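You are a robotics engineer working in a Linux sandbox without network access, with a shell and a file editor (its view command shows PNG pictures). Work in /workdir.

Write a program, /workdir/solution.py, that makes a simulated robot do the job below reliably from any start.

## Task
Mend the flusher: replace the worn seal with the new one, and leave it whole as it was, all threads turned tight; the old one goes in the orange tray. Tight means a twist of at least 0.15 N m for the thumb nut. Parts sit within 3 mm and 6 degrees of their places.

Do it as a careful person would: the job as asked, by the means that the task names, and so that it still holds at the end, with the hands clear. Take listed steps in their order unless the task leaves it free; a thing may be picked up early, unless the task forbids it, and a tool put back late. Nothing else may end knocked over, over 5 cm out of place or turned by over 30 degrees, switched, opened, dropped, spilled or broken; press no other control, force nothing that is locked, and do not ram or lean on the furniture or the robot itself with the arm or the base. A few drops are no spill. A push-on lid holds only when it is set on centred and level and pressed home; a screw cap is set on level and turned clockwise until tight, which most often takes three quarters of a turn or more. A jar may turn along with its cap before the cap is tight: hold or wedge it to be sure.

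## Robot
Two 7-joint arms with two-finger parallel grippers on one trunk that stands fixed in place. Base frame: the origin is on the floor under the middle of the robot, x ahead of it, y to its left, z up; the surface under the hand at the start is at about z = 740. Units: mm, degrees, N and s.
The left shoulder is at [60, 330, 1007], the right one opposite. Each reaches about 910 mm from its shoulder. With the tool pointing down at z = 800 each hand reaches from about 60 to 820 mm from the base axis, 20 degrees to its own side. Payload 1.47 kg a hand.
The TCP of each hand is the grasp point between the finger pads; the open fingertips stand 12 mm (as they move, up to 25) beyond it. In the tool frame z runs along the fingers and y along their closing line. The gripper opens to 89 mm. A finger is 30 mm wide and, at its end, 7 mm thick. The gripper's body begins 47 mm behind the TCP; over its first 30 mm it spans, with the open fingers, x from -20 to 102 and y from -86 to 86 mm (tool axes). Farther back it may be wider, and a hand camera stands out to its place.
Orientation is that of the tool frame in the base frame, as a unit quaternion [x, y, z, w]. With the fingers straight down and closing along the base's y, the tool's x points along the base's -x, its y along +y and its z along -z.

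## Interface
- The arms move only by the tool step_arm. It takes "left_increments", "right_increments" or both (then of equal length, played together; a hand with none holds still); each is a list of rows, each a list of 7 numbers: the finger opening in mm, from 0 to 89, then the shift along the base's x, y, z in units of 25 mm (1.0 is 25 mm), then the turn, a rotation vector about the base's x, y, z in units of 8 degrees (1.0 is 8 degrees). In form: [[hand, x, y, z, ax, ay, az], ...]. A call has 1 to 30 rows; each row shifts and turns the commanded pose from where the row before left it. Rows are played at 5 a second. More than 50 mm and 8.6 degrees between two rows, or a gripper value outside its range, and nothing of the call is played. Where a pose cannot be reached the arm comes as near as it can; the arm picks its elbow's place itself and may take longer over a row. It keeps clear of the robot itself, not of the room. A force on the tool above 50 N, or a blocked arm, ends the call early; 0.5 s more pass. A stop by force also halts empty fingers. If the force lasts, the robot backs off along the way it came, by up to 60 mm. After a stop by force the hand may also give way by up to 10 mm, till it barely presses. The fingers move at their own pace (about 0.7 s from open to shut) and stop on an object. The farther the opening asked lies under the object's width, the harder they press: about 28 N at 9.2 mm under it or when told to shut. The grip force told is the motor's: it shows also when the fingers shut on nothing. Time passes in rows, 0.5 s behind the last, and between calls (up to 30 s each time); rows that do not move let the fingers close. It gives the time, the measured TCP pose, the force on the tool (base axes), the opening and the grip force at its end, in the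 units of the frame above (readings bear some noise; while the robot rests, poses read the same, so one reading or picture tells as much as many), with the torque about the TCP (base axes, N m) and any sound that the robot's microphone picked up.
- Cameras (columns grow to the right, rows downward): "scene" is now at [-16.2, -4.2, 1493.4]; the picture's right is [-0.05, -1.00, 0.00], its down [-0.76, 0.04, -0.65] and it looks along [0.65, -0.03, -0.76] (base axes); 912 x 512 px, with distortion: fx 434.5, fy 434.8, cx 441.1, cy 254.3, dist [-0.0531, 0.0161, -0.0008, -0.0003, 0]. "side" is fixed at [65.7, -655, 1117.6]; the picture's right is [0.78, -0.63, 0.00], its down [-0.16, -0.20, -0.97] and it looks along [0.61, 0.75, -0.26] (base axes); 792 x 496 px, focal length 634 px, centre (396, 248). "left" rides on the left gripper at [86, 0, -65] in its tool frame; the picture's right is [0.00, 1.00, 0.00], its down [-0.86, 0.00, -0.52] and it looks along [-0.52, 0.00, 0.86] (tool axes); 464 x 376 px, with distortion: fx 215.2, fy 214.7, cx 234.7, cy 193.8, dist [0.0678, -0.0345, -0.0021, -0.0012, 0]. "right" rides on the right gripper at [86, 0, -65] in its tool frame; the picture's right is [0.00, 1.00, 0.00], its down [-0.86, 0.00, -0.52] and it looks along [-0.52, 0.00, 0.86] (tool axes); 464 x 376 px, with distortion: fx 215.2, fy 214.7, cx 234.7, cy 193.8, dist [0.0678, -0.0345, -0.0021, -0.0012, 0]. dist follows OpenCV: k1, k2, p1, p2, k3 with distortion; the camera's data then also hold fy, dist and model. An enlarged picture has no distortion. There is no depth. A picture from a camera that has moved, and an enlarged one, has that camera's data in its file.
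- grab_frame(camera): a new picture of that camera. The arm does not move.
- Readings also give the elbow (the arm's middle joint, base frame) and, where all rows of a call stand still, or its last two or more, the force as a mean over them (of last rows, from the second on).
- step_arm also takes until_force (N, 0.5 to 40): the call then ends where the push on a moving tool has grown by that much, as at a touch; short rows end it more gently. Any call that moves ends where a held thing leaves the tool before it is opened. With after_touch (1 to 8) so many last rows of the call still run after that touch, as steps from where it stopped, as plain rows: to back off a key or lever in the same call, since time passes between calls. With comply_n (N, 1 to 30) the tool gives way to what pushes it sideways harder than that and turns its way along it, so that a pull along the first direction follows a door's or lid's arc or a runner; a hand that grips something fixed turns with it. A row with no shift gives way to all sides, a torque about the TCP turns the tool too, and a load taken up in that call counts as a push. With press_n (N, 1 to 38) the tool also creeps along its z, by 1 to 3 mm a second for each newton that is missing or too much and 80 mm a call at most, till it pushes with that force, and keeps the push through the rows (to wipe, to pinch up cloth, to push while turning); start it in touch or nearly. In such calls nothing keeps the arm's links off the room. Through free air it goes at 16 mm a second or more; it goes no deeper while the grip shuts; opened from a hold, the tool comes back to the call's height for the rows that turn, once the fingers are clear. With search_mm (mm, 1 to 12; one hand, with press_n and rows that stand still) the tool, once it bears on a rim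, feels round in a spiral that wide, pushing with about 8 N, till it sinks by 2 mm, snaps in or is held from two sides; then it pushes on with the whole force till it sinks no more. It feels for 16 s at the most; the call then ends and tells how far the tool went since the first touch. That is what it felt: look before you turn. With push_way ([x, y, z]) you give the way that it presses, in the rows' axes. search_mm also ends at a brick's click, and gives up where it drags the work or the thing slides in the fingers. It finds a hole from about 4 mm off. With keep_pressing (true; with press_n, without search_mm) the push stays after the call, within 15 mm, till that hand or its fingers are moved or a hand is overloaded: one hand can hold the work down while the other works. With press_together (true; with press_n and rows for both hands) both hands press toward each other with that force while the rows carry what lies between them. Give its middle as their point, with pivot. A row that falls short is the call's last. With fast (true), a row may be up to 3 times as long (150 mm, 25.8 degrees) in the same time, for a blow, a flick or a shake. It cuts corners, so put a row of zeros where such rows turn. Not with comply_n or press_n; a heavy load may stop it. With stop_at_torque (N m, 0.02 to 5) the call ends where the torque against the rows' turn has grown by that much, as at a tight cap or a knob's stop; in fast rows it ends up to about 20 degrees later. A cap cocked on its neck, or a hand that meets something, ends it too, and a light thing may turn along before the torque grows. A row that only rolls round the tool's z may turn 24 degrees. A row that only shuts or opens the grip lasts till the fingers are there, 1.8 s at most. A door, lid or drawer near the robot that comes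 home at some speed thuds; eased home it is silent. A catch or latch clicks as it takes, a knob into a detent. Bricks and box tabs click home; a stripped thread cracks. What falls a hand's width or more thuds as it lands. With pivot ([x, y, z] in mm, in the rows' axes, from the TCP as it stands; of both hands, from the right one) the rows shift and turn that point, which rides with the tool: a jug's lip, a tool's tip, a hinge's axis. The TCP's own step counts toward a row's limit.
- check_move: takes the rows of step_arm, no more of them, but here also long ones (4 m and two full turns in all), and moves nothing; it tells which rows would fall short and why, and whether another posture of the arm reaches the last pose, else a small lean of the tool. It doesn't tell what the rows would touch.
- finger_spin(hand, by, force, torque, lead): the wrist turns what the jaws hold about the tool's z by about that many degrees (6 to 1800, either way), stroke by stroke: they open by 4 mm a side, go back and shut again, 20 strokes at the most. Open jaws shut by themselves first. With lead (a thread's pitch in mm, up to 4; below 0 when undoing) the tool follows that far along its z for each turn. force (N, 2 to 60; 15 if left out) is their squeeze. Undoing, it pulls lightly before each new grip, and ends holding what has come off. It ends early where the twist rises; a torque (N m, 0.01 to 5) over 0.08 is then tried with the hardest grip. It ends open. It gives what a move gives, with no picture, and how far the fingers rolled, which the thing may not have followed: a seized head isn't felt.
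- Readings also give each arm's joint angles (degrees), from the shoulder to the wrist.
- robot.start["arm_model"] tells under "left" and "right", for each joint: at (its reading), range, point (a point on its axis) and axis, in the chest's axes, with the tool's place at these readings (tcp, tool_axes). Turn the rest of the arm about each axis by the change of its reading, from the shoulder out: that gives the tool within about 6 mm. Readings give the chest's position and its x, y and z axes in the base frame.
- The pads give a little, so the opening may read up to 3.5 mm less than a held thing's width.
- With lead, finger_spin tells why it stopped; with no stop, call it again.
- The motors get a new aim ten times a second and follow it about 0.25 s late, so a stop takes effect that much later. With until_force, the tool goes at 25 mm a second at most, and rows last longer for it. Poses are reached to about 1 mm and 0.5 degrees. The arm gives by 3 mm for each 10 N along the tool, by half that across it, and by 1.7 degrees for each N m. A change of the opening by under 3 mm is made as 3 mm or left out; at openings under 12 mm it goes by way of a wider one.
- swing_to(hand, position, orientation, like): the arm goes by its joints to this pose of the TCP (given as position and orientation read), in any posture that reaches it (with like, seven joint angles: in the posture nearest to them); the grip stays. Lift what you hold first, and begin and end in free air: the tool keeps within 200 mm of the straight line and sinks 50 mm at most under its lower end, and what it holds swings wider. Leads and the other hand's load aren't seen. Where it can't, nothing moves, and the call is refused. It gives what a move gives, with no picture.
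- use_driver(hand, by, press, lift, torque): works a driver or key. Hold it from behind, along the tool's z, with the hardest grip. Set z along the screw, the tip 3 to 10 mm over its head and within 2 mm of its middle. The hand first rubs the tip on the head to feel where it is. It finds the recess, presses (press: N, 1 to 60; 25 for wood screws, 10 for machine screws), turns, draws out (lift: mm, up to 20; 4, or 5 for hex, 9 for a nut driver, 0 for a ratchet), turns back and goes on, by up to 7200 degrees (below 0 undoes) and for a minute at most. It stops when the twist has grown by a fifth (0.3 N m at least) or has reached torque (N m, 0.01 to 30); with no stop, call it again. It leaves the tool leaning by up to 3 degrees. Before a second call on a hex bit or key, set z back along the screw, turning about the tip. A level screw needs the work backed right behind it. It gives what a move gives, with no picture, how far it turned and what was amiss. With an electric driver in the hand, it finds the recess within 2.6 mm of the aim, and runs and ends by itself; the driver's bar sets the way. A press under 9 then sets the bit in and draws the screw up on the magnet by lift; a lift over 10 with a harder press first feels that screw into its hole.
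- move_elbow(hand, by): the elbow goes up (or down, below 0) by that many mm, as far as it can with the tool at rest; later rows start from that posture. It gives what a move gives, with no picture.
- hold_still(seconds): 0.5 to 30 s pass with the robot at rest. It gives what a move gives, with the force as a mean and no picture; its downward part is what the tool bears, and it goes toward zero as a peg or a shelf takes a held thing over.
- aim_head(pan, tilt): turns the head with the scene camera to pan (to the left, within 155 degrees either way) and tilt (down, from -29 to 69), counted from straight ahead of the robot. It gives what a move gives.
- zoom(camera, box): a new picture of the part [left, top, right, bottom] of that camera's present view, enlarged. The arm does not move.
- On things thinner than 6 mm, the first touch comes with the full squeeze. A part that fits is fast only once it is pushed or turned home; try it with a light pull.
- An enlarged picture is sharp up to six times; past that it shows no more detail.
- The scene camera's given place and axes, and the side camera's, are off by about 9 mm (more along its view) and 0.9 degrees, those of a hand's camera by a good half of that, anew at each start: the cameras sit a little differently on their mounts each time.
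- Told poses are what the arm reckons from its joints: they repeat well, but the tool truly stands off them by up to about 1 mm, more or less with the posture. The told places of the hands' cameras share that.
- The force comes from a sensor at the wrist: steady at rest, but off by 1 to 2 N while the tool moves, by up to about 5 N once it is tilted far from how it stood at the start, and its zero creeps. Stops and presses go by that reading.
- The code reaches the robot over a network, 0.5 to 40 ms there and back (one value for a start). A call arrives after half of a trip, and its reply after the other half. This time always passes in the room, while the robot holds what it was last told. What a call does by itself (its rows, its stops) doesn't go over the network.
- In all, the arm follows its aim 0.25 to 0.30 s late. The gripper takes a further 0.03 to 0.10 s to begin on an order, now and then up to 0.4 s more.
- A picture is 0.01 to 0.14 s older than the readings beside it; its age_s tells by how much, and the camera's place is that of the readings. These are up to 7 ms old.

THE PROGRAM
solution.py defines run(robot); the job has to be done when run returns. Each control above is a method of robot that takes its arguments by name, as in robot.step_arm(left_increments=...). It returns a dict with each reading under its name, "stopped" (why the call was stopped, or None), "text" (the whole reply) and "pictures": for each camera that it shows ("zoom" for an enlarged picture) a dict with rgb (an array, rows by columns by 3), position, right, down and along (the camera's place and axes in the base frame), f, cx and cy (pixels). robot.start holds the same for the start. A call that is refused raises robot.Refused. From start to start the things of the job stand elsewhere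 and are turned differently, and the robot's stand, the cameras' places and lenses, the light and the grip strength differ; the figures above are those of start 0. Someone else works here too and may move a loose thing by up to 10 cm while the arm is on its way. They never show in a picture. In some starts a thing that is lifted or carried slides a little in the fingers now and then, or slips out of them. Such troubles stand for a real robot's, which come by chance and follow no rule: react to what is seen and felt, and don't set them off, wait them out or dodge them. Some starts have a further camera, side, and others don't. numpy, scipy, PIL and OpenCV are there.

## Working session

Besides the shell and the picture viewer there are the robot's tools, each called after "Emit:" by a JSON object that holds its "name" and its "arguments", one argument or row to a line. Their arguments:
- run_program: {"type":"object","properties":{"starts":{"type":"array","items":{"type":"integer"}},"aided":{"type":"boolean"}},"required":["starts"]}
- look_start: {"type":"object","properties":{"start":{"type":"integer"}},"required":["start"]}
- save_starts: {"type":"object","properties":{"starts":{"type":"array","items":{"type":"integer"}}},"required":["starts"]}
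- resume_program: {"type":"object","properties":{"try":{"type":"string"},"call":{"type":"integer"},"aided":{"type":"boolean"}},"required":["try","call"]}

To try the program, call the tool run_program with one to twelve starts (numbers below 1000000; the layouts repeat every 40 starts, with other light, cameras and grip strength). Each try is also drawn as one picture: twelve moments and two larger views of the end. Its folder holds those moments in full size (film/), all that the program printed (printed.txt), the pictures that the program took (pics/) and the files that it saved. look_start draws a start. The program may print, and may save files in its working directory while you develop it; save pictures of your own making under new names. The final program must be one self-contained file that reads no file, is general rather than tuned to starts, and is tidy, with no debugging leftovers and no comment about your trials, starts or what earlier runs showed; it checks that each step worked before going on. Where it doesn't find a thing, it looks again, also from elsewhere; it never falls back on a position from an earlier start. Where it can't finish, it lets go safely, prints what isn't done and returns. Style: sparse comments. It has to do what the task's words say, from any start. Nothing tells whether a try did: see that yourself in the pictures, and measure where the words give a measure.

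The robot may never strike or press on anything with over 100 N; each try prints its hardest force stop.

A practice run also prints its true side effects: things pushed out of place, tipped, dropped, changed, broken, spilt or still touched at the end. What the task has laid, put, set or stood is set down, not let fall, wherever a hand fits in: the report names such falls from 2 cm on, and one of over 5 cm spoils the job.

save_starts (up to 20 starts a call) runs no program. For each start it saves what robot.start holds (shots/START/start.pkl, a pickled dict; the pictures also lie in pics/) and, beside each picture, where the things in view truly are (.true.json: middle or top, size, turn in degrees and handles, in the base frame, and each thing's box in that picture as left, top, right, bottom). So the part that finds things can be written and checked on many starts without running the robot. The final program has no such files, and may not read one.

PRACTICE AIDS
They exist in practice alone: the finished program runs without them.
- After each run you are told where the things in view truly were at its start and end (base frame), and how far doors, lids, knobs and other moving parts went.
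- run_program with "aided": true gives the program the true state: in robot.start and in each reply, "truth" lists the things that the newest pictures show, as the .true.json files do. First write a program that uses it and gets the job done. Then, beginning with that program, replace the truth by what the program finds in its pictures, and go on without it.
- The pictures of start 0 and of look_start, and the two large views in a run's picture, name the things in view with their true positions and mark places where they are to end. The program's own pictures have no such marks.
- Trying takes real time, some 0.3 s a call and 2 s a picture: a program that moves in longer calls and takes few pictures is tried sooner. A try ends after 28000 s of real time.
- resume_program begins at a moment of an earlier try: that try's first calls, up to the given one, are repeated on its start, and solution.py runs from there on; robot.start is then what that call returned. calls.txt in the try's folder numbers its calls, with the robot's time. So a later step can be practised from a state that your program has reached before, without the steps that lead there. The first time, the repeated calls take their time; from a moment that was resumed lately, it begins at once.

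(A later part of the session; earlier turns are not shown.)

```bash
cd /workdir/dev; wc -l p*.py; cat p1_vision.py
```

```text
  432 p1_vision.py
  232 p2_arm.py
  230 p3_plan.py
  824 p4_job.py
 1718 total
"""Mend the flusher: take it apart, change the seal, build it up again."""
from collections import namedtuple

import cv2
import numpy as np
from scipy.spatial import cKDTree
from scipy.spatial.transform import Rotation

UP = np.array([0.0, 0.0, 1.0])
TABLE = 740.0
# how far the robot's own stand reaches ahead
STAND = 250.0


def unit(v):
    v = np.asarray(v, float)
    return v / np.maximum(np.linalg.norm(v, axis=-1, keepdims=True), 1e-9)


def turn(degrees):
    return cv2.Rodrigues(np.radians(np.asarray(degrees, float)))[0]


def rotvec(matrix):
    return Rotation.from_matrix(matrix).as_rotvec(degrees=True)


def at(p, z):
    return np.array([p[0], p[1], z], float)


def apart(a, b):
    return float(np.hypot(a[0] - b[0], a[1] - b[1]))


def lean(axis):
    return float(np.degrees(np.arccos(np.clip(axis[2], -1, 1))))


def frame_of(axis):
    side = unit(np.cross([0, 1, 0] if abs(axis[1]) < 0.9 else [1, 0, 0], axis))
    return np.column_stack([side, np.cross(axis, side), axis])


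def grid(*ranges):
    return np.stack(np.meshgrid(*ranges, indexing="ij"), -1).reshape(-1, len(ranges))


def span(reach, step):
    n = int(round(reach / step))
    return np.arange(-n, n + 1) * float(step)


# ---------------------------------------------------------------- shapes

# bore and mouth: the radii of the holes in its upper and its lower face
Drum = namedtuple("Drum", "r low high bevel bore mouth", defaults=(0.0, 0.0, 0.0))


class Shape:
    """A round body as a stack of drums, from the middle of its underside; screens only hide its edges."""

    def __init__(self, *drums, screens=(), squash=np.eye(3)):
        self.drums, self.screens, self.squash = drums, screens, squash
        self.height = max(d.high for d in drums)
        self.radius = max(d.r for d in drums)
        self.brim = max((d.high for d in drums if d.r > 20), default=0)

    def __add__(self, other):
        return Shape(*self.drums, *other.drums)

    def raised(self, z):
        return Shape(*(d._replace(low=d.low + z, high=d.high + z) for d in self.drums))

    def amid(self, other):
        return Shape(*self.drums, screens=other.drums)

    def squeezed(self, axes, share):
        """Narrower along the y of these axes."""
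        return Shape(*self.drums, squash=axes @ np.diag([1.0, share, 1.0]) @ axes.T)

    def hides(self, points, eye):
        way = eye - points
        rise = np.where(np.abs(way[:, 2]) < 1e-6, 1e-6, way[:, 2])
        nearest = -(points[:, :2] * way[:, :2]).sum(1) / ((way[:, :2] ** 2).sum(1) + 1e-9)
        z = points[:, 2] + 0.05 * np.sign(rise)
        hidden = np.zeros(len(points), bool)
        for d in self.drums + self.screens:
            for r, low, high in ((d.r, d.low + d.bevel, d.high - d.bevel), (d.r - d.bevel, d.low, d.high)):
                a, b = (low - z) / rise, (high - z) / rise
                first, last = np.maximum(np.minimum(a, b), 0), np.maximum(a, b)
                t = np.clip(nearest, first, last)[:, None]
                hidden |= (last > first) & (np.linalg.norm(points[:, :2] + t * way[:, :2], axis=1) < r - 0.05)
        return hidden

    def outline(self, base, axis, eye, gap):
        """Points and tangents of the edges that can be seen from the eye."""
        frame = frame_of(axis)
        eye = (eye - base) @ frame
        points, tangents = [], []
        for d in self.drums:
            rims = {(d.mouth, d.low), (d.r, d.low + d.bevel), (d.r, d.high - d.bevel), (d.r - d.bevel, d.high),
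                    (d.bore, d.high)}
            for r, z in sorted(rims):
                if r > 0:
                    a = np.linspace(0, 2 * np.pi, max(12, int(2 * np.pi * np.sqrt(12 * r) / gap)), endpoint=False)
                    points.append(np.column_stack([r * np.cos(a), r * np.sin(a), np.full(len(a), z)]))
                    tangents.append(np.column_stack([-np.sin(a), np.cos(a), 0 * a]))
            away = np.hypot(*eye[:2])
            if away > 1.2 * d.r:
                z = np.arange(d.low + d.bevel + gap / 2, d.high - d.bevel, 1.5 * gap)
                for a in np.arctan2(eye[1], eye[0]) + np.array([1, -1]) * np.arccos(d.r / away):
                    points.append(np.column_stack([0 * z + d.r * np.cos(a), 0 * z + d.r * np.sin(a), z]))
                    tangents.append(np.tile(UP, (len(z), 1)))
        points, tangents = np.vstack(points), np.vstack(tangents)
        seen = ~self.hides(points, eye)
        return base + points[seen] @ frame.T @ self.squash, tangents[seen] @ frame.T @ self.squash


SEAT = Shape(Drum(56, 0, 18, 2), Drum(34.7, 31, 35), Drum(25.25, 35, 41, 1.7), Drum(16, 41, 50), Drum(4, 50, 146, 1.2))
SEAL = Shape(Drum(24, 0, 6, 0.9, 5.9, 5.9))
TUBE = Shape(Drum(22, 0, 4, 0, 0, 4.9), Drum(16, 4, 16), Drum(12, 16, 54, 1.2, 4.9))
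FLOAT = Shape(Drum(22, 0, 28, 2, 12.75, 12.75))
CAGE = Shape(Drum(29, 0, 83, 1.25, 4.8, 26))
NUT = Shape(Drum(14.6, 0, 12, 0.5, 4.6, 4.6))
CAP = Shape(Drum(11, 0, 17, 1.2, 0, 4.2))


# ---------------------------------------------------------------- pictures

def fingertip(opening):
    """How far the fingertips stand beyond the TCP."""
    return float(np.interp(opening, [0, 22, 30, 45, 58, 75, 89], [25.0, 25.3, 25.0, 23.7, 21.7, 17.4, 12.7]))


class View:
    """A picture with its camera; mount is the camera's shift and turn from its told place."""

    def __init__(self, picture, mount=None):
        self.rgb = np.ascontiguousarray(picture["rgb"]).astype(np.float32)
        self.told = np.array(picture["position"], float)
        self.told_axes = Rotation.from_matrix(
            np.column_stack([picture["right"], picture["down"], picture["along"]])).as_matrix()
        self.f = np.array([picture["f"], picture.get("fy", picture["f"])], float)
        self.c = np.array([picture["cx"], picture["cy"]], float) - 0.5
        self.dist = np.array(picture.get("dist", np.zeros(5)), float)
        self.size = np.array(self.rgb.shape[1::-1])
        self.fingers = self.load = None
        self.fields = {}
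        self.smooth = cv2.GaussianBlur(self.rgb, (0, 0), 0.9)
        self.set_mount(np.zeros(6) if mount is None else mount)

    def set_mount(self, mount):
        self.eye = self.told + self.told_axes @ mount[:3]
        self.axes = self.told_axes @ turn(mount[3:])

    def project(self, points):
        q = (points - self.eye) @ self.axes
        depth = np.maximum(q[..., 2], 1e-3)
        x, y = q[..., 0] / depth, q[..., 1] / depth
        if self.dist.any():
            k1, k2, p1, p2, k3 = self.dist
            r2 = np.minimum(x * x + y * y, 2.5)
            s = 1 + r2 * (k1 + r2 * (k2 + r2 * k3))
            x, y = x * s + 2 * p1 * x * y + p2 * (r2 + 2 * x * x), y * s + p1 * (r2 + 2 * y * y) + 2 * p2 * x * y
        return np.stack([x, y], -1) * self.f + self.c

    def on_level(self, pixel, z):
        lens = np.array([[self.f[0], 0, self.c[0]], [0, self.f[1], self.c[1]], [0, 0, 1]])
        ray = self.axes @ np.append(cv2.undistortPoints(np.array([[pixel]], float), lens, self.dist), 1)
        return self.eye + ray * (z - self.eye[2]) / min(ray[2], -1e-3)

    def scale(self, point):
        """Pixels a millimetre."""
        return self.f[0] / max((point - self.eye) @ self.axes[:, 2], 20)

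    def inside(self, pixels, margin=2):
        return ((pixels >= margin) & (pixels < self.size - 1 - margin)).all(-1)

    def behind_hand(self, points):
        hidden = np.zeros(len(points), bool)
        if self.load is not None:
            shape, base, axis = self.load
            hidden |= shape.hides((points - base) @ frame_of(axis), (self.eye - base) @ frame_of(axis))
        if self.fingers is not None:
            place, axes, opening = self.fingers
            p, eye = (points - place) @ axes, (self.eye - place) @ axes
            for x in np.linspace(-15, 15, 7):
                t = (x - p[:, 0]) / np.where(np.abs(eye[0] - p[:, 0]) < 1e-3, 1e-3, eye[0] - p[:, 0])
                q = p + t[:, None] * (eye - p)
                out = np.abs(q[:, 1]) - opening / 2
                hidden |= (t > 0) & (t < 1) & (q[:, 2] < fingertip(opening)) & (out > 0.3) & (out < 16)
        return hidden

    def edges_of(self, shape, base, axis, gap):
        """The shape's edge points, their pixels and their normals in the picture."""
        points, tangents = shape.outline(base, axis, self.eye, gap)
        pixels = self.project(points)
        way = unit(self.project(points + 0.2 * tangents) - pixels)
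        seen = ~self.behind_hand(points)
        return points[seen], pixels[seen], np.column_stack([-way[:, 1], way[:, 0]])[seen]

    def field(self, blur):
        """Each pixel's edge direction as a doubled angle, of length 1 on a clear edge."""
        blur = round(max(blur, 0.8) * 4) / 4
        if blur not in self.fields:
            soft = cv2.GaussianBlur(self.rgb, (0, 0), blur)
            gx, gy = (cv2.Sobel(soft, cv2.CV_32F, i, 1 - i) * (blur / 8) for i in (1, 0))
            xx, xy, yy = (gx * gx).sum(2), (gx * gy).sum(2), (gy * gy).sum(2)
            floor = 6.0 + 6 * np.median((xx + yy)[::3, ::3])
            self.fields[blur] = ((xx - yy + 2j * xy) / (xx + yy + floor)).astype(np.complex64)
        return self.fields[blur]

    def agreement(self, pixels, normals, blur):
        ij = np.clip(np.rint(pixels), 0, self.size - 1).astype(int)
        value = (self.field(blur)[ij[..., 1], ij[..., 0]] * (normals[..., 0] - 1j * normals[..., 1]) ** 2).real
        return value * self.inside(pixels)

    def offsets(self, pixels, normals, reach, blur):
        """How far along each normal the nearest good edge lies, and how clear it is."""
        steps = span(reach + 1.5, 0.5)
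        line = (pixels[:, None] + steps[:, None] * normals[:, None]).astype(np.float32)
        colour = cv2.remap(self.smooth, line[..., 0], line[..., 1], cv2.INTER_CUBIC, borderMode=cv2.BORDER_REPLICATE)
        slope = np.linalg.norm(colour[:, 2:] - colour[:, :-2], axis=2)
        before, middle, after = slope[:, :-2], slope[:, 1:-1], slope[:, 2:]
        steps = steps[2:-2]
        clear = np.clip(self.agreement(line[:, 2:-2], normals[:, None], blur), 0, 1)
        merit = ((middle >= before) & (middle > after)) * clear * middle ** 0.3 * np.exp(-(steps / reach) ** 2)
        k, n = merit.argmax(1), np.arange(len(pixels))
        bend = np.minimum(before[n, k] - 2 * middle[n, k] + after[n, k], -1e-6)
        fine = np.clip(0.25 * (before[n, k] - after[n, k]) / bend, -0.25, 0.25)
        return steps[k] + fine, clear[n, k] * (merit[n, k] > 0)

    def colour_at(self, points):
        ij = np.clip(np.rint(self.project(points)), 0, self.size - 1).astype(int)
        return self.smooth[ij[..., 1], ij[..., 0]]


Fit = namedtuple("Fit", "base axis score mount")


def sweep(view, shape, base, axis, shifts, step):
    """How well the shape's edges agree with the picture at each shift from base."""
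    scale = view.scale(base)
    points, _, normals = view.edges_of(shape, base, axis, max(3.0, shape.radius / 6))
    if len(points) < 12:
        return np.zeros(len(shifts))
    scores = []
    for part in np.array_split(shifts, 1 + len(shifts) * len(points) // 150000):
        pixels = view.project(points + part[:, None])
        count = np.maximum(view.inside(pixels).sum(1), 0.6 * len(points))
        scores.append(view.agreement(pixels, normals, 0.5 * step * scale).sum(1) / count)
    return np.concatenate(scores)


def refine(views, shape, base, axis=UP, give=(5, 5, 0), tip=0.0, mount=None, loose=0.0, reaches=(4, 3, 2, 1.5, 1.5)):
    """Least squares on edges. give (mm), tip (degrees) and loose (the mount) say how far each may be off."""
    sigma = np.concatenate([give, [tip] * 3, loose * np.array([3.5, 3.5, 3.5, 0.4, 0.4, 0.4])])
    x = np.zeros(12)
    if loose:
        x[6:] = mount
    score = 0.0
    for reach in reaches:
        rows, misses, weights, hits = [], [], [], []
        here, way = base + x[:3], turn(x[3:6]) @ axis
        for view in views:
            if loose:
                view.set_mount(x[6:])
            points, pixels, normals = view.edges_of(shape, here, way, 1.2)
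            seen = view.inside(pixels, 4)
            if seen.sum() < 20:
                continue
            points, pixels, normals = points[seen], pixels[seen], normals[seen]
            scale = view.scale(here + shape.height / 2 * way)
            zoom = max(1.0, 0.2 * scale)
            miss, clear = view.offsets(pixels, normals, reach * zoom, np.clip(0.4 * scale, 1, 2))
            miss = miss / zoom
            q = (points - view.eye) @ view.axes
            g = np.column_stack([normals, -(normals * q[:, :2]).sum(1) / q[:, 2]]) * view.f[0] / q[:, 2:] / zoom
            world = g @ view.axes.T
            rows.append(np.hstack([world, np.radians(np.cross(points - here, world)), -g, np.radians(np.cross(g, q))]))
            misses.append(miss)
            weights.append(clear * 120 / len(miss))
            hits.append(np.mean(clear * np.exp(-(miss / 1.3) ** 2)))
        if not rows:
            return Fit(here, way, 0.0, mount)
        rows, misses, weights = np.vstack(rows) * sigma, np.concatenate(misses), np.concatenate(weights)
        held = np.divide(x, sigma, out=np.zeros(12), where=sigma > 0)
        change = np.zeros(12)
        for _ in range(4):
            w = weights / (1 + ((misses - rows @ change) / (0.4 * reach)) ** 2)
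            change = np.linalg.solve(rows.T @ (rows * w[:, None]) + np.eye(12), rows.T @ (w * misses) - held)
        x += change * sigma
        score = float(np.mean(hits))
    return Fit(base + x[:3], turn(x[3:6]) @ axis, score, x[6:] if loose else mount)


def search(view, shape, centre, radius, depth=0.0, axis=UP, tip=0.0, keep=3):
    """Fits of the shape within radius of centre and depth of its height, the best first."""
    step = max(1.0, 1.3 / view.scale(centre), radius / 90)
    tile = min(radius, 24.0)
    local = grid(span(tile, step), span(tile, step), span(depth, 1.5 * step))
    places, scores = [], []
    for shift in grid(*[span(np.ceil(radius / (2 * tile) - 0.5) * 2 * tile, 2 * tile)] * 2, [0.0]):
        ends = view.project(centre + shift + np.outer([0, shape.height], axis))
        if np.linalg.norm(shift) < radius + 1.42 * tile and view.inside(ends, -tile * view.scale(centre)).any():
            places.append(centre + shift + local)
            scores.append(sweep(view, shape, centre + shift, axis, local, step))
    if not places:
        return []
    places, scores = np.vstack(places), np.concatenate(scores)
    fits = []
    for _ in range(keep):
        best = places[scores.argmax()]
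        scores[np.linalg.norm(places - best, axis=1) < 3 * step] = -1
        near = grid(*[span(1.5 * step, step / 3)] * 2, span(min(depth, 1.5 * step), step / 2))
        best = best + near[sweep(view, shape, best, axis, near, step / 3).argmax()]
        fits.append(refine([view], shape, best, axis, (5, 5, min(depth, 5)), tip))
    return sorted(fits, key=lambda fit: -fit.score)


def ring_in(view, centre, radius):
    """How clearly a fine level ring shows round centre, counting only what shows on opposite sides at once."""
    a = np.linspace(0, 2 * np.pi, 48, endpoint=False)
    centres = centre + grid(span(1, 0.1), span(1, 0.1), [0.0])[:, None]
    clear = []
    for r in (radius, radius + 0.7):
        pixels = view.project(centres + r * np.column_stack([np.cos(a), np.sin(a), 0 * a]))
        way = unit(np.roll(pixels, -1, 1) - np.roll(pixels, 1, 1))
        clear.append(np.maximum(view.agreement(pixels, np.stack([-way[..., 1], way[..., 0]], -1), 1.5), 0))
    return float(np.minimum(*np.split(np.maximum(clear[0] - clear[1], 0), 2, axis=1)).mean(1).max())


# ---------------------------------------------------------------- colours, tray, leaflet and table

# lowest hue, highest hue, lowest saturation
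COLOURS = {"blue": (203, 232, 0.42), "green": (85, 145, 0.42), "yellow": (36, 62, 0.55),
           "orange": (15, 36, 0.52), "red": (345, 373, 0.5)}


def coloured(rgb, colour, glare=0.0):
    hsv = cv2.cvtColor(np.clip(rgb, 0, 255).reshape(-1, 1, 3) / np.float32(255), cv2.COLOR_RGB2HSV)
    hue, saturation, value = np.moveaxis(hsv.reshape(rgb.shape), -1, 0)
    if colour == "dark":
        return (saturation < 0.45) & (value < 0.52)
    if colour == "white":
        return (saturation < 0.3) & (value > 0.2)
    low, high, least = COLOURS[colour]
    return ((hue - low) % 360 < high - low) & (saturation > least - glare) & (value > 0.13)


def patches(view, colour, z, area):
    """Places at height z of the colour's patches that are about that large (mm2), the likeliest first."""
    mask = cv2.morphologyEx(coloured(view.smooth, colour).astype(np.uint8), cv2.MORPH_CLOSE, np.ones((3, 3)))
    count, _, stats, middles = cv2.connectedComponentsWithStats(mask)
    found = []
    for i in range(1, count):
        if stats[i, 4] >= 6:
            place = view.on_level(middles[i], z)
            misfit = abs(np.log(stats[i, 4] / view.scale(place) ** 2 / area))
            if misfit < 1.0 and 150 < place[0] < 1000 and abs(place[1]) < 850:
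                found.append((misfit, place))
    return [place for _, place in sorted(found, key=lambda item: item[0])]


def from_above(view, centre, reach, step):
    """The picture laid on the level of centre: places, colours and what is in view."""
    side = span(reach, step)
    places = (centre + grid(side, side, [0.0])).reshape(len(side), len(side), 3)
    pixels = view.project(places).astype(np.float32)
    return places, cv2.remap(view.smooth, pixels[..., 0], pixels[..., 1], cv2.INTER_LINEAR), view.inside(pixels)


def tray_in(view, near, reach):
    """The middle of what shows of the orange tray, at its floor, and whether that is all of it."""
    places, rgb, seen = from_above(view, at(near, TABLE + 20), reach + 100, 2.0)
    mask = cv2.morphologyEx((coloured(rgb, "orange") & seen).astype(np.uint8), cv2.MORPH_OPEN, np.ones((4, 4)))
    _, labels, stats, _ = cv2.connectedComponentsWithStats(mask)
    points = places[(mask > 0) & (stats[labels, 4] > 100)][:, :2]
    if len(points):
        points = points[np.linalg.norm(points - np.median(points, axis=0), axis=1) < 135]
    if len(points) < 400:
        return None, False
    middle, sides, _ = cv2.minAreaRect(points.astype(np.float32))
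    return at(middle, TABLE + 4), 110 < min(sides) and max(sides) < 160


LEAFLET = np.array([[0, -210, 2], [0, 210, 2], [152, 210, 264], [152, -210, 264]], float)


def leaflet_in(view, flusher):
    """The place and heading of the leaflet's leaning board, which faces the flusher."""
    sides = np.roll(LEAFLET, -1, 0) - LEAFLET
    points = (LEAFLET[:, None] + np.linspace(0.05, 0.95, 10)[:, None] * sides[:, None]).reshape(-1, 3)

    def rate(places, heading, blur):
        pixels = view.project(places[:, None] + points @ turn(heading * UP).T).reshape(len(places), 4, 10, 2)
        way = unit(pixels[:, :, -1:] - pixels[:, :, :1])
        return view.agreement(pixels, np.stack([-way[..., 1], way[..., 0]], -1), blur).mean((1, 2))

    rough = []
    for heading in range(0, 360, 3):
        places = at(flusher, TABLE) + grid(np.arange(70.0, 520, 10), span(400, 12), [0.0]) @ turn(heading * UP).T
        places = places[(places[:, 0] > 250) & (places[:, 0] < 1100)]
        if len(places):
            scores = rate(places, heading, 2.5)
            rough += [(scores[i], heading, places[i]) for i in np.argsort(-scores)[:4]]
    best = (0.0, 0.0, None)
    for _, heading, place in sorted(rough, key=lambda item: -item[0])[:40]:
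        places = place + grid(span(15, 3), span(15, 3), [0.0])
        for h in heading + span(2, 1):
            scores = rate(places, h, 1.0)
            best = max(best, (scores.max(), h, places[scores.argmax()]), key=lambda item: item[0])
    return (best[2], best[1]) if best[0] > 0.33 else None


def bare_table(view, near):
    """Places on the table, and for each how far the nearest thing, edge or hidden spot is."""
    step = 5.0
    places, rgb, seen = from_above(view, np.array([600.0, 0.0, TABLE]), 850, step)
    levels = np.log(rgb + 8)
    tint = levels - levels.mean(2, keepdims=True)
    close = np.linalg.norm(places - at(near, TABLE), axis=2) < 250
    light = levels.mean(2) - np.median(levels.mean(2)[close & seen])
    mask = seen & (np.linalg.norm(tint - np.median(tint[close & seen], axis=0), axis=2) < 0.055)
    mask &= (light > -0.95) & (light < 0.4) & (places[..., 0] > STAND)
    mask &= cv2.morphologyEx(cv2.blur(light, (3, 3)), cv2.MORPH_GRADIENT, np.ones((4, 4))) < 0.1
    mask = cv2.morphologyEx(cv2.medianBlur(mask.astype(np.uint8), 3), cv2.MORPH_OPEN, np.ones((9, 9)))
    _, labels = cv2.connectedComponents(mask, connectivity=4)
    table = labels == 1 + np.bincount(labels[close], minlength=2)[1:].argmax()
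    room = step * cv2.distanceTransform(table.astype(np.uint8), cv2.DIST_L2, 5)
    return places[::4, ::4].reshape(-1, 3), room[::4, ::4].ravel()
```

```bash
cd /workdir/dev; cat p2_arm.py p3_plan.py
```

```text
from p1_vision import *  #D


# ---------------------------------------------------------------- arms

class Trouble(Exception):
    """A step didn't work; it can be tried again."""


class Lost(Trouble):
    """A part isn't where it was thought to be."""


Pose = namedtuple("Pose", "place axes")


def tool(heading, tilt=0.0):
    """Fingers down and leaning by tilt towards the heading, on which side the camera is."""
    return turn(heading * UP) @ np.diag([1.0, -1.0, -1.0]) @ turn([0, tilt, 0])


def heading_of(pose):
    return float(np.degrees(np.arctan2(pose.axes[0, 1], -pose.axes[1, 1])))


def raised(pose, z):
    return Pose(pose.place + z * UP, pose.axes)


def between(a, b, share):
    return Pose(a.place + share * (b.place - a.place), turn(share * rotvec(b.axes @ a.axes.T)) @ a.axes)


def angle(a, b):
    return float(np.linalg.norm(rotvec(b.axes @ a.axes.T)))


def hand_balls(opening):
    """The hand as balls (x, y, z, radius) in the tool frame."""
    tip, half = fingertip(opening), opening / 2
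    balls = [(0, 0, -71, 24), (0, 0, -160, 48), (0, 0, -220, 52), (85, 0, -80, 25), (55, 0, -115, 22),
             (-45, 0, -115, 26)]
    for s in (1, -1):
        for back, r in ((4, 4), (13, 5), (25, 7), (42, 10)):
            balls += [(x, s * (half + r), tip - back, r) for x in (r - 15, 0, 15 - r)]
        balls += [(0, s * (half + 20), tip - 65, 21), (0, s * 35, -71, 24), (0, s * 25, -110, 42)]
    return np.array(balls, float)


def enlarged(robot, camera, view, points):
    """A picture of that part of the view which holds the points."""
    pixels = np.clip(view.project(points), 0, view.size)
    low, high = pixels.min(0), pixels.max(0)
    half = np.clip(((high - low) / view.size).max(), 1 / 6, 1) * view.size / 2
    middle = np.clip((low + high) / 2, half, view.size - half)
    box = [int(round(n)) for n in (*(middle - half), *(middle + half))]
    return robot.zoom(camera=camera, box=box)["pictures"]["zoom"]


class Arm:
    def __init__(self, robot, side):
        self.robot, self.side = robot, side
        model = robot.start["arm_model"][side]
        joints = np.array(model["point"])
        self.shoulder = robot.start["chest position"] + joints[1] @ np.array(robot.start["chest axes"])
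        self.upper, self.fore = np.linalg.norm(joints[[3, 5]] - joints[[1, 3]], axis=1)
        hand = model["tcp"] - joints[5]
        self.drop, self.jut = abs(hand @ model["axis"][6]), np.linalg.norm(np.cross(hand, model["axis"][6]))
        self.swivel = round(model["axis"][0][2])
        self.read(robot.start)
        self.aim, self.opening = self.told, min(self.width, 89.0)
        self.lens = View(robot.start["pictures"][side])
        place, axes = self.told
        self.lens_pose = Pose((self.lens.told - place) @ axes, axes.T @ self.lens.told_axes)
        self.mount = np.zeros(6)
        self.calibrated = self.fell_short = False
        self.part = None
        self.hold = None

    def read(self, reply):
        side = self.side
        self.told = Pose(np.array(reply[side + "_position"], float),
                         Rotation.from_quat(reply[side + "_orientation"]).as_matrix())
        self.force = np.array(reply[side + "_ft_force"], float)
        self.torque = np.array(reply[side + "_wrist_torque"], float)
        self.width = reply[side + "_gripper_width"]
        self.elbow = np.array(reply[side + "_elbow"], float)
        self.joints = np.array(reply[side + "_joint angles"], float)
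        self.stopped = reply.get("stopped") or ""
        self.text, self.settled = reply["text"], False

    def heading(self, point):
        return float(np.degrees(np.arctan2(*(point - self.shoulder)[1::-1])))

    def skeleton(self, pose):
        """Elbow and wrist with the elbow up, and how much reach is to spare."""
        along = pose.axes[:, 2]
        flange = pose.place - self.drop * along
        wrist = flange - self.jut * unit(np.cross(along, np.cross(at(flange - self.shoulder, 0), -UP)))
        length = np.linalg.norm(wrist - self.shoulder)
        way = (wrist - self.shoulder) / length
        out = (self.upper ** 2 - self.fore ** 2 + length ** 2) / (2 * length)
        elbow = self.shoulder + out * way + np.sqrt(max(self.upper ** 2 - out ** 2, 0)) * unit(UP - way[2] * way)
        return elbow, wrist, min(self.upper + self.fore - length, apart(wrist, self.shoulder) - 130)

    def balls(self, pose, opening):
        """Hand and forearm. With the two nearly in line, the wrist may stand on any side of the hand."""
        elbow, wrist, _ = self.skeleton(pose)
        hand = hand_balls(opening)
        hand[:, :3] = pose.place + hand[:, :3] @ pose.axes.T
        flange, bend = pose.place - self.drop * pose.axes[:, 2], np.cross(unit(wrist - elbow), pose.axes[:, 2])
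        centres = [*np.linspace(elbow, wrist, 9), wrist + 45 * unit(bend), wrist - 45 * unit(bend), flange]
        radii = [60] * 11 + [np.interp(np.linalg.norm(bend), [0.55, 0.75], [self.jut + 95, 50])]
        return np.vstack([hand, np.column_stack([centres, radii])])

    def row(self, start, end, count=1):
        shift, spin = end.place - start.place, rotvec(end.axes @ start.axes.T)
        return [float(n) for n in (self.opening, *(shift / count / 25), *(spin / count / 8))]

    def can_follow(self, path):
        """Whether there is a path, and the joints allow it from the present posture."""
        if not path:
            return path is not None
        rows = [self.row(a, b) for a, b in zip([self.aim, *path], path)]
        return "fall short" not in self.robot.check_move(**{self.side + "_increments": rows})["text"]

    def play(self, goal, step, **options):
        """A straight move of the aim, in rows of step mm; tells whether it ran to its end."""
        while True:
            shift, spin = goal.place - self.aim.place, rotvec(goal.axes @ self.aim.axes.T)
            count = int(max(1, np.ceil(np.linalg.norm(shift) / step - 1e-6), np.ceil(np.linalg.norm(spin) / 8)))
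            rows = [self.row(self.aim, goal, count)] * min(count, 30)
            self.read(self.robot.step_arm(**{self.side + "_increments": rows}, **options))
            due = between(self.aim, goal, min(30 / count, 1))
            if not self.stopped and (np.linalg.norm(self.told.place - due.place) > 7 or angle(self.told, due) > 4):
                self.stopped, self.fell_short = "fell short", True
            if self.stopped or count <= 30:
                break
            self.aim = self.told
        on_line = self.aim.place + unit(shift) * ((self.told.place - self.aim.place) @ unit(shift))
        if not self.stopped:
            self.aim = goal
        elif np.linalg.norm(on_line - self.told.place) < 2 and np.linalg.norm(spin) < 1:
            self.aim = Pose(on_line, goal.axes)
        else:
            self.aim = self.told
        self.check_hold()
        return not self.stopped

    def held(self):
        """Where the held part's base and axis are."""
        return self.told.place + self.told.axes @ self.hold.base, self.told.axes @ self.hold.axis

    def check_hold(self):
        if self.part and self.width < self.part.width - 8:
            part, self.part = self.part, None
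            part.lose(self.held()[0])
            raise Lost(f"the {part.name} isn't in the hand")

    def correct_aim(self):
        """In free air a small gap between aim and reading is mostly noise, a large one isn't."""
        large = np.linalg.norm(self.told.place - self.aim.place) > 1.5 or angle(self.told, self.aim) > 1
        self.aim = between(self.aim, self.told, 1.0 if large else 0.25)

    def move(self, goal, step=40.0):
        """A move through free air."""
        if self.skeleton(goal)[2] < 2 < self.skeleton(self.aim)[2]:
            raise Trouble(f"the {self.side} arm doesn't reach")
        if not self.play(goal, step):
            raise Trouble(f"the {self.side} arm didn't get where it was sent ({self.stopped})")
        self.correct_aim()

    def feel(self, goal, force=4.0, step=5.0):
        """A slow move that ends at a touch; tells whether it got through untouched."""
        return self.play(goal, step, until_force=force)

    def touch(self, goal, force, step=1.2):
        """Tells whether the hand met something on the way; the end of its reach doesn't count."""
        return not self.feel(goal, force, step) and self.stopped != "fell short"

    def grip(self, opening):
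        self.opening = float(np.clip(opening, 0, 89))
        self.play(self.aim, 1.0)

    def let_go(self, opening):
        self.part = None
        self.grip(opening)

    def settle(self):
        """The hand still creeps when a move ends."""
        if not self.settled:
            self.read(self.robot.hold_still(seconds=0.5))
            self.settled = True
            self.correct_aim()
            self.check_hold()

    def spin(self, **options):
        self.read(self.robot.finger_spin(hand=self.side, **options))
        self.aim, self.opening = self.told, min(self.width, 89.0)

    def twisted(self):
        return abs(self.joints[2]) > 95 or abs(self.joints[4]) > 110

    def easy_posture(self, goal):
        """The elbow up and the wrist in the middle of its range."""
        return [self.swivel * self.heading(goal.place), -20.0, 0.0, 100.0, 0.0, 90.0, 0.0]

    def swing(self, goal):
        self.read(self.robot.swing_to(hand=self.side, position=goal.place.tolist(), like=self.easy_posture(goal),
                                      orientation=Rotation.from_matrix(goal.axes).as_quat().tolist()))
        self.aim, self.fell_short = self.told, False

    def lift_elbow(self):
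        if self.skeleton(self.told)[0][2] - self.elbow[2] > 25:
            self.read(self.robot.move_elbow(hand=self.side, by=300))
            self.aim = self.told

    def look(self, points=None):
        """A view from the hand's camera, enlarged to the points if some are given."""
        self.settle()
        if points is None:
            picture = self.robot.grab_frame(camera=self.side)["pictures"][self.side]
        else:
            self.lens.told = self.told.place + self.told.axes @ self.lens_pose.place
            self.lens.told_axes = self.told.axes @ self.lens_pose.axes
            self.lens.set_mount(self.mount)
            picture = enlarged(self.robot, self.side, self.lens, points)
        view = View(picture, self.mount)
        view.fingers = (*self.told, self.width)
        if self.part:
            view.load = (self.part.shape, *self.held())
        return view
from p2_arm import *  #D
from dbg import log, err  #D


# ---------------------------------------------------------------- parts and paths

Hold = namedtuple("Hold", "base axis")
ROD = SEAT.height
# the table, a tray, the boss in the spares tray
FLOORS = (TABLE, TABLE + 4, TABLE + 14)


def skin(shape, base, axis=UP, gap=8.0):
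    """Points all over the shape."""
    points = []
    for d in shape.drums:
        rings = [(d.r, z) for z in np.linspace(d.low, d.high, 2 + int((d.high - d.low) / gap))]
        rings += [(r, z) for r in np.arange(d.r - gap, 0, -gap) for z in (d.low, d.high)]
        for r, z in rings:
            a = np.linspace(0, 2 * np.pi, 4 + int(2 * np.pi * r / gap), endpoint=False)
            points.append(np.column_stack([r * np.cos(a), r * np.sin(a), np.full(len(a), z)]))
    return base + np.vstack(points) @ frame_of(axis).T


def around(points, margin):
    return (points[:, None] + margin * np.array([[1, 0, 0], [-1, 0, 0], [0, 1, 0], [0, -1, 0]])).reshape(-1, 3)


def tilt_of(axis):
    """How far the tool has to lean for this axis of its frame to point up."""
    return float(np.degrees(np.arctan2(axis[0], -axis[2])))


def low_corner(tilt, opening):
    """The fingertips' lowest point in the tool frame."""
    return np.array([-15 * np.clip(tilt / 20, -1, 1), 0, fingertip(opening)])


def pose_for(hold, base, heading):
    """The tool's pose in which what it holds stands upright at base."""
    axes = tool(heading, tilt_of(hold.axis))
    return Pose(base - axes @ hold.base, axes)


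class Part:
    """home: its underside's height in the flusher; entries: heights at which it has to thread onto something.
    The pads meet it at level above its underside, bite from their ends and inset from their middles.
    chamfer: the radius of a chamfer round the hole, if only that tells its underside from its top."""

    def __init__(self, name, shape, colour, home, level, bite, tilts=(0, 10, 22), entries=(), inset=0.0, chamfer=0.0):
        self.name, self.shape, self.colour, self.home, self.chamfer = name, shape, colour, home, chamfer
        self.level, self.bite, self.tilts, self.entries, self.inset = level, bite, tilts, (ROD, *entries), inset
        self.gripped = shape.height - level + bite
        # the height at which it is off the rod however far it has slid in the fingers
        self.clear = ROD + 6 + self.gripped
        self.width = 2 * max(d.r for d in shape.drums if d.low <= level <= d.high)
        self.base, self.axis, self.last_seen = None, UP, None
        self.rests, self.offset = home, np.zeros(3)
        self.checked, self.fast, self.strayed = True, True, False

    def lose(self, near):
        self.base, self.last_seen, self.strayed = None, near, True

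    def middle(self, base, axis):
        return base + self.shape.height / 2 * axis

    def floor(self):
        return skin(self.shape, self.base, self.axis)[:, 2].min()

    def resting(self, spot, axis):
        """Its base when it rests on the spot with its axis that way."""
        base = spot - self.shape.height / 2 * axis
        return base + (spot[2] - skin(self.shape, base, axis)[:, 2].min()) * UP

    def tumbles(self):
        """The ways its axis can point once it has fallen over."""
        if self.shape is SEAL:
            return []
        slope = (self.shape.drums[-1].r - self.shape.drums[0].r) / (self.shape.height - 4)
        ways = np.radians(np.arange(0, 180 if self.chamfer else 360, 15))
        return [unit([np.cos(a), np.sin(a), slope]) for a in ways] + [-UP] * (not self.chamfer)

    def turned_over(self, base, axis):
        return base + self.shape.height * axis, -axis

    def tell_ends(self, view, presumed):
        """Points its axis by the chamfer, or else as presumed; tells whether it is clear which end is which."""
        if not self.chamfer:
            return True
        top = at(self.base, self.floor() + self.shape.height)
        clear = abs(self.axis[2]) > 0.9 and unit(view.eye - top)[2] > 0.7 and view.scale(top) > 4.5
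        log("  ends", self.name, clear, round(unit(view.eye - top)[2], 2), round(view.scale(top), 1), round(ring_in(view, top, self.chamfer), 2), err(self.name, self.base))  #D
        if clear:
            presumed = -UP if ring_in(view, top, self.chamfer) > 0.31 else UP
        if self.axis @ presumed < -0.5:
            self.base, self.axis = self.turned_over(self.base, self.axis)
        return clear

    def shows(self, view, shape, base, axis):
        """Whether the picture has its colour there."""
        frame = frame_of(axis)
        points = skin(shape, base, axis, 3.0)
        points = points[~shape.hides((points - base) @ frame, (view.eye - base) @ frame) & ~view.behind_hand(points)]
        points = points[view.inside(view.project(points))]
        return len(points) > 10 and coloured(view.colour_at(points), self.colour, 0.2).mean() > 0.3

    def holds(self, on_floor=False):
        """The ways to hold it upright. Only a seal that isn't on a floor has room for the fingertips below it."""
        holds = []
        for tilt in (38, 46, 0) if on_floor and self.shape is SEAL else self.tilts:
            axis = np.array([np.sin(np.radians(tilt)), 0, -np.cos(np.radians(tilt))])
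            corner = low_corner(tilt, self.width)
            base = np.array([self.inset, 0, corner[2] - self.bite]) - self.level * axis
            if self.shape is not SEAL:
                base -= max(2 - (corner - base) @ axis, 0) * axis
            elif on_floor:
                base = corner - 1.2 * axis
            holds.append(Hold(base, axis))
        return holds

    def held_at(self, pose, base, axis):
        """The hold that fingers at this pose get; they draw the part to their middle."""
        return Hold((base - pose.place) @ pose.axes * [1, 0, 1], unit(axis @ pose.axes * [1, 0, 1]))

    def stance(self, hold):
        """The hold by which to put it down, and how far it is from upright then: the hand leans only so far."""
        quarter = next(q for q in (0, 90, -90, 180) if -42 < tilt_of(turn([0, q, 0]) @ hold.axis) < 67)
        up, middle = turn([0, quarter, 0]) @ hold.axis, self.middle(*hold)
        return Hold(middle + ((skin(self.shape, *hold) - middle) @ up).min() * up, up), abs(quarter)

    def put(self, pose, hold, floor):
        """Notes how it rests once it is let go from that pose."""
        base, axis = pose.place + pose.axes @ hold.base, pose.axes @ hold.axis
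        self.axis = axis if lean(axis) > 20 else UP
        self.base = self.resting(at(self.middle(base, axis), floor), self.axis)

    def askew_after(self, grasp):
        return self.stance(self.held_at(grasp, self.base, self.axis))[1]

    def righting_grasps(self, outward):
        """Poses in which to take it once it has fallen over, first those from which it can be stood up."""
        lying = abs(self.axis[2]) < 0.7
        point = self.base + self.axis * (self.level if lying else min(self.shape.height / 2, 15))
        along = np.degrees(np.arctan2(self.axis[1], self.axis[0])) - outward if lying else 0.0
        poses = []
        for tilt in (55, -35, 60, -39, 0, 20, -20, 38):
            for swing in sorted(((along + 180) % 360 - 180, along % 360 - 180), key=abs):
                if abs(swing) < 125:
                    axes = tool(outward + swing, tilt)
                    tip = at(point, max(point[2] - 10, self.floor() + 2))
                    place = tip - axes @ low_corner(tilt, self.width)
                    foot, up = self.stance(self.held_at(Pose(place, axes), self.base, self.axis))[0]
                    # the fingertips mustn't stand out so far that it falls when it is put down
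                    fall = (foot - low_corner(tilt_of(up), self.width)) @ up
                    poses.append(Pose(place + max(fall - 6, 0) * (axes @ up), axes))
        return sorted(poses, key=self.askew_after)


class Room:
    """What an arm has to keep clear of, as points."""

    def __init__(self, arm, points, opening, laden):
        self.arm, self.tree = arm, cKDTree(np.vstack(points))
        self.opening = opening or (arm.width if arm.part else arm.opening)
        self.load = skin(arm.part.shape, *arm.hold, gap=10.0) if laden else np.zeros((0, 3))

    def clearance(self, pose, floor=False):
        if self.arm.skeleton(pose)[2] < 7:
            return -100.0
        balls = self.arm.balls(pose, self.opening)
        centres = np.vstack([balls[:, :3], pose.place + self.load @ pose.axes.T])
        radii = np.append(balls[:, 3], np.full(len(self.load), 2.0))
        gaps = self.tree.query(centres, distance_upper_bound=radii.max() + 40)[0] - radii
        heights = (centres[:, 2] - TABLE - np.minimum(radii, 60))[floor | (radii > 12)]
        return float(min(gaps.min(), heights.min() * (1 if floor else 2), 40))

    def choose(self, holds, base, rises):
        """The hold and pose for a part at base that leave most room on the way up, facing outward if they can."""
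        best = (0.0, None, None)
        for swing in (0, 20, -20, 40, -40, 65, -65, 90, -90):
            for hold in holds:
                pose = pose_for(hold, base, self.arm.heading(base) + swing)
                room = min(self.clearance(raised(pose, z)) for z in np.linspace(*rises, 5))
                merit = min(room, 14) - abs(swing) / 40
                if room > 1 and (best[1] is None or merit > best[0]):
                    best = (merit, hold, pose)
            if best[0] >= 14 - abs(swing) / 40:
                break
        return best[1:]

    def path(self, start, end):
        """The shortest of some simple paths that keeps clear, as its corners, or None."""
        a, b = start.place, end.place
        across = unit(np.cross(b - a, UP))
        routes = [[]]
        for z in max(a[2], b[2]) + np.array([0, 20, 50, 90, 140, 200, 270, 340]):
            routes += [[at(a, z)], [at(b, z)], [at(a, z), at(b, z)]]
            routes += [[at(a + share * (b - a) + side * across, z)]
                       for share in (0.25, 0.5, 0.75) for side in (0, 90, -90, 180, -180)]
            routes += [[at(a, min(z, a[2] + 90)), at((a + b) / 2 + side * across, z), at(b, min(z, b[2] + 90))]
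                       for side in (0, 120, -120)]
        ends = self.clearance(start, True), self.clearance(end, True)
        best = (-12.0, None)

        def cost(route):
            legs = np.diff([a, *route, b], axis=0)
            slanting = np.minimum(np.linalg.norm(legs[:, :2], axis=1), np.abs(legs[:, 2]))
            return np.linalg.norm(legs, axis=1).sum() + np.maximum(slanting - 25, 0).sum()

        for route in sorted(routes, key=cost):
            corners = np.array([a, *route, b])
            legs = np.linalg.norm(np.diff(corners, axis=0), axis=1)
            shares = np.cumsum(np.linalg.norm(np.diff(corners[:, :2], axis=0), axis=1) + 1e-3)
            poses = [start] + [Pose(p, between(start, end, s / shares[-1]).axes) for p, s in zip(corners[1:], shares)]
            worst = np.inf
            for i, leg in enumerate(legs):
                for share in np.linspace(0, 1, 2 + int(max(leg / 14, angle(*poses[i:i + 2]) / 8)))[1:]:
                    gone = legs[:i].sum() + share * leg
                    wanted = min(20, *(c + 0.3 * max(s - 30, 0) for c, s in zip(ends, (gone, legs.sum() - gone))))
                    worst = min(worst, self.clearance(between(*poses[i:i + 2], share), True) - max(wanted, -20) + 2)
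                    if worst <= best[0]:
                        break
                if worst <= best[0]:
                    break
            if worst > best[0]:
                best = (worst, [p for p, before in zip(poses[1:], poses)
                                if np.linalg.norm(p.place - before.place) > 0.05 or angle(p, before) > 0.05])
            if worst >= 0:
                break
        return best[1]
```

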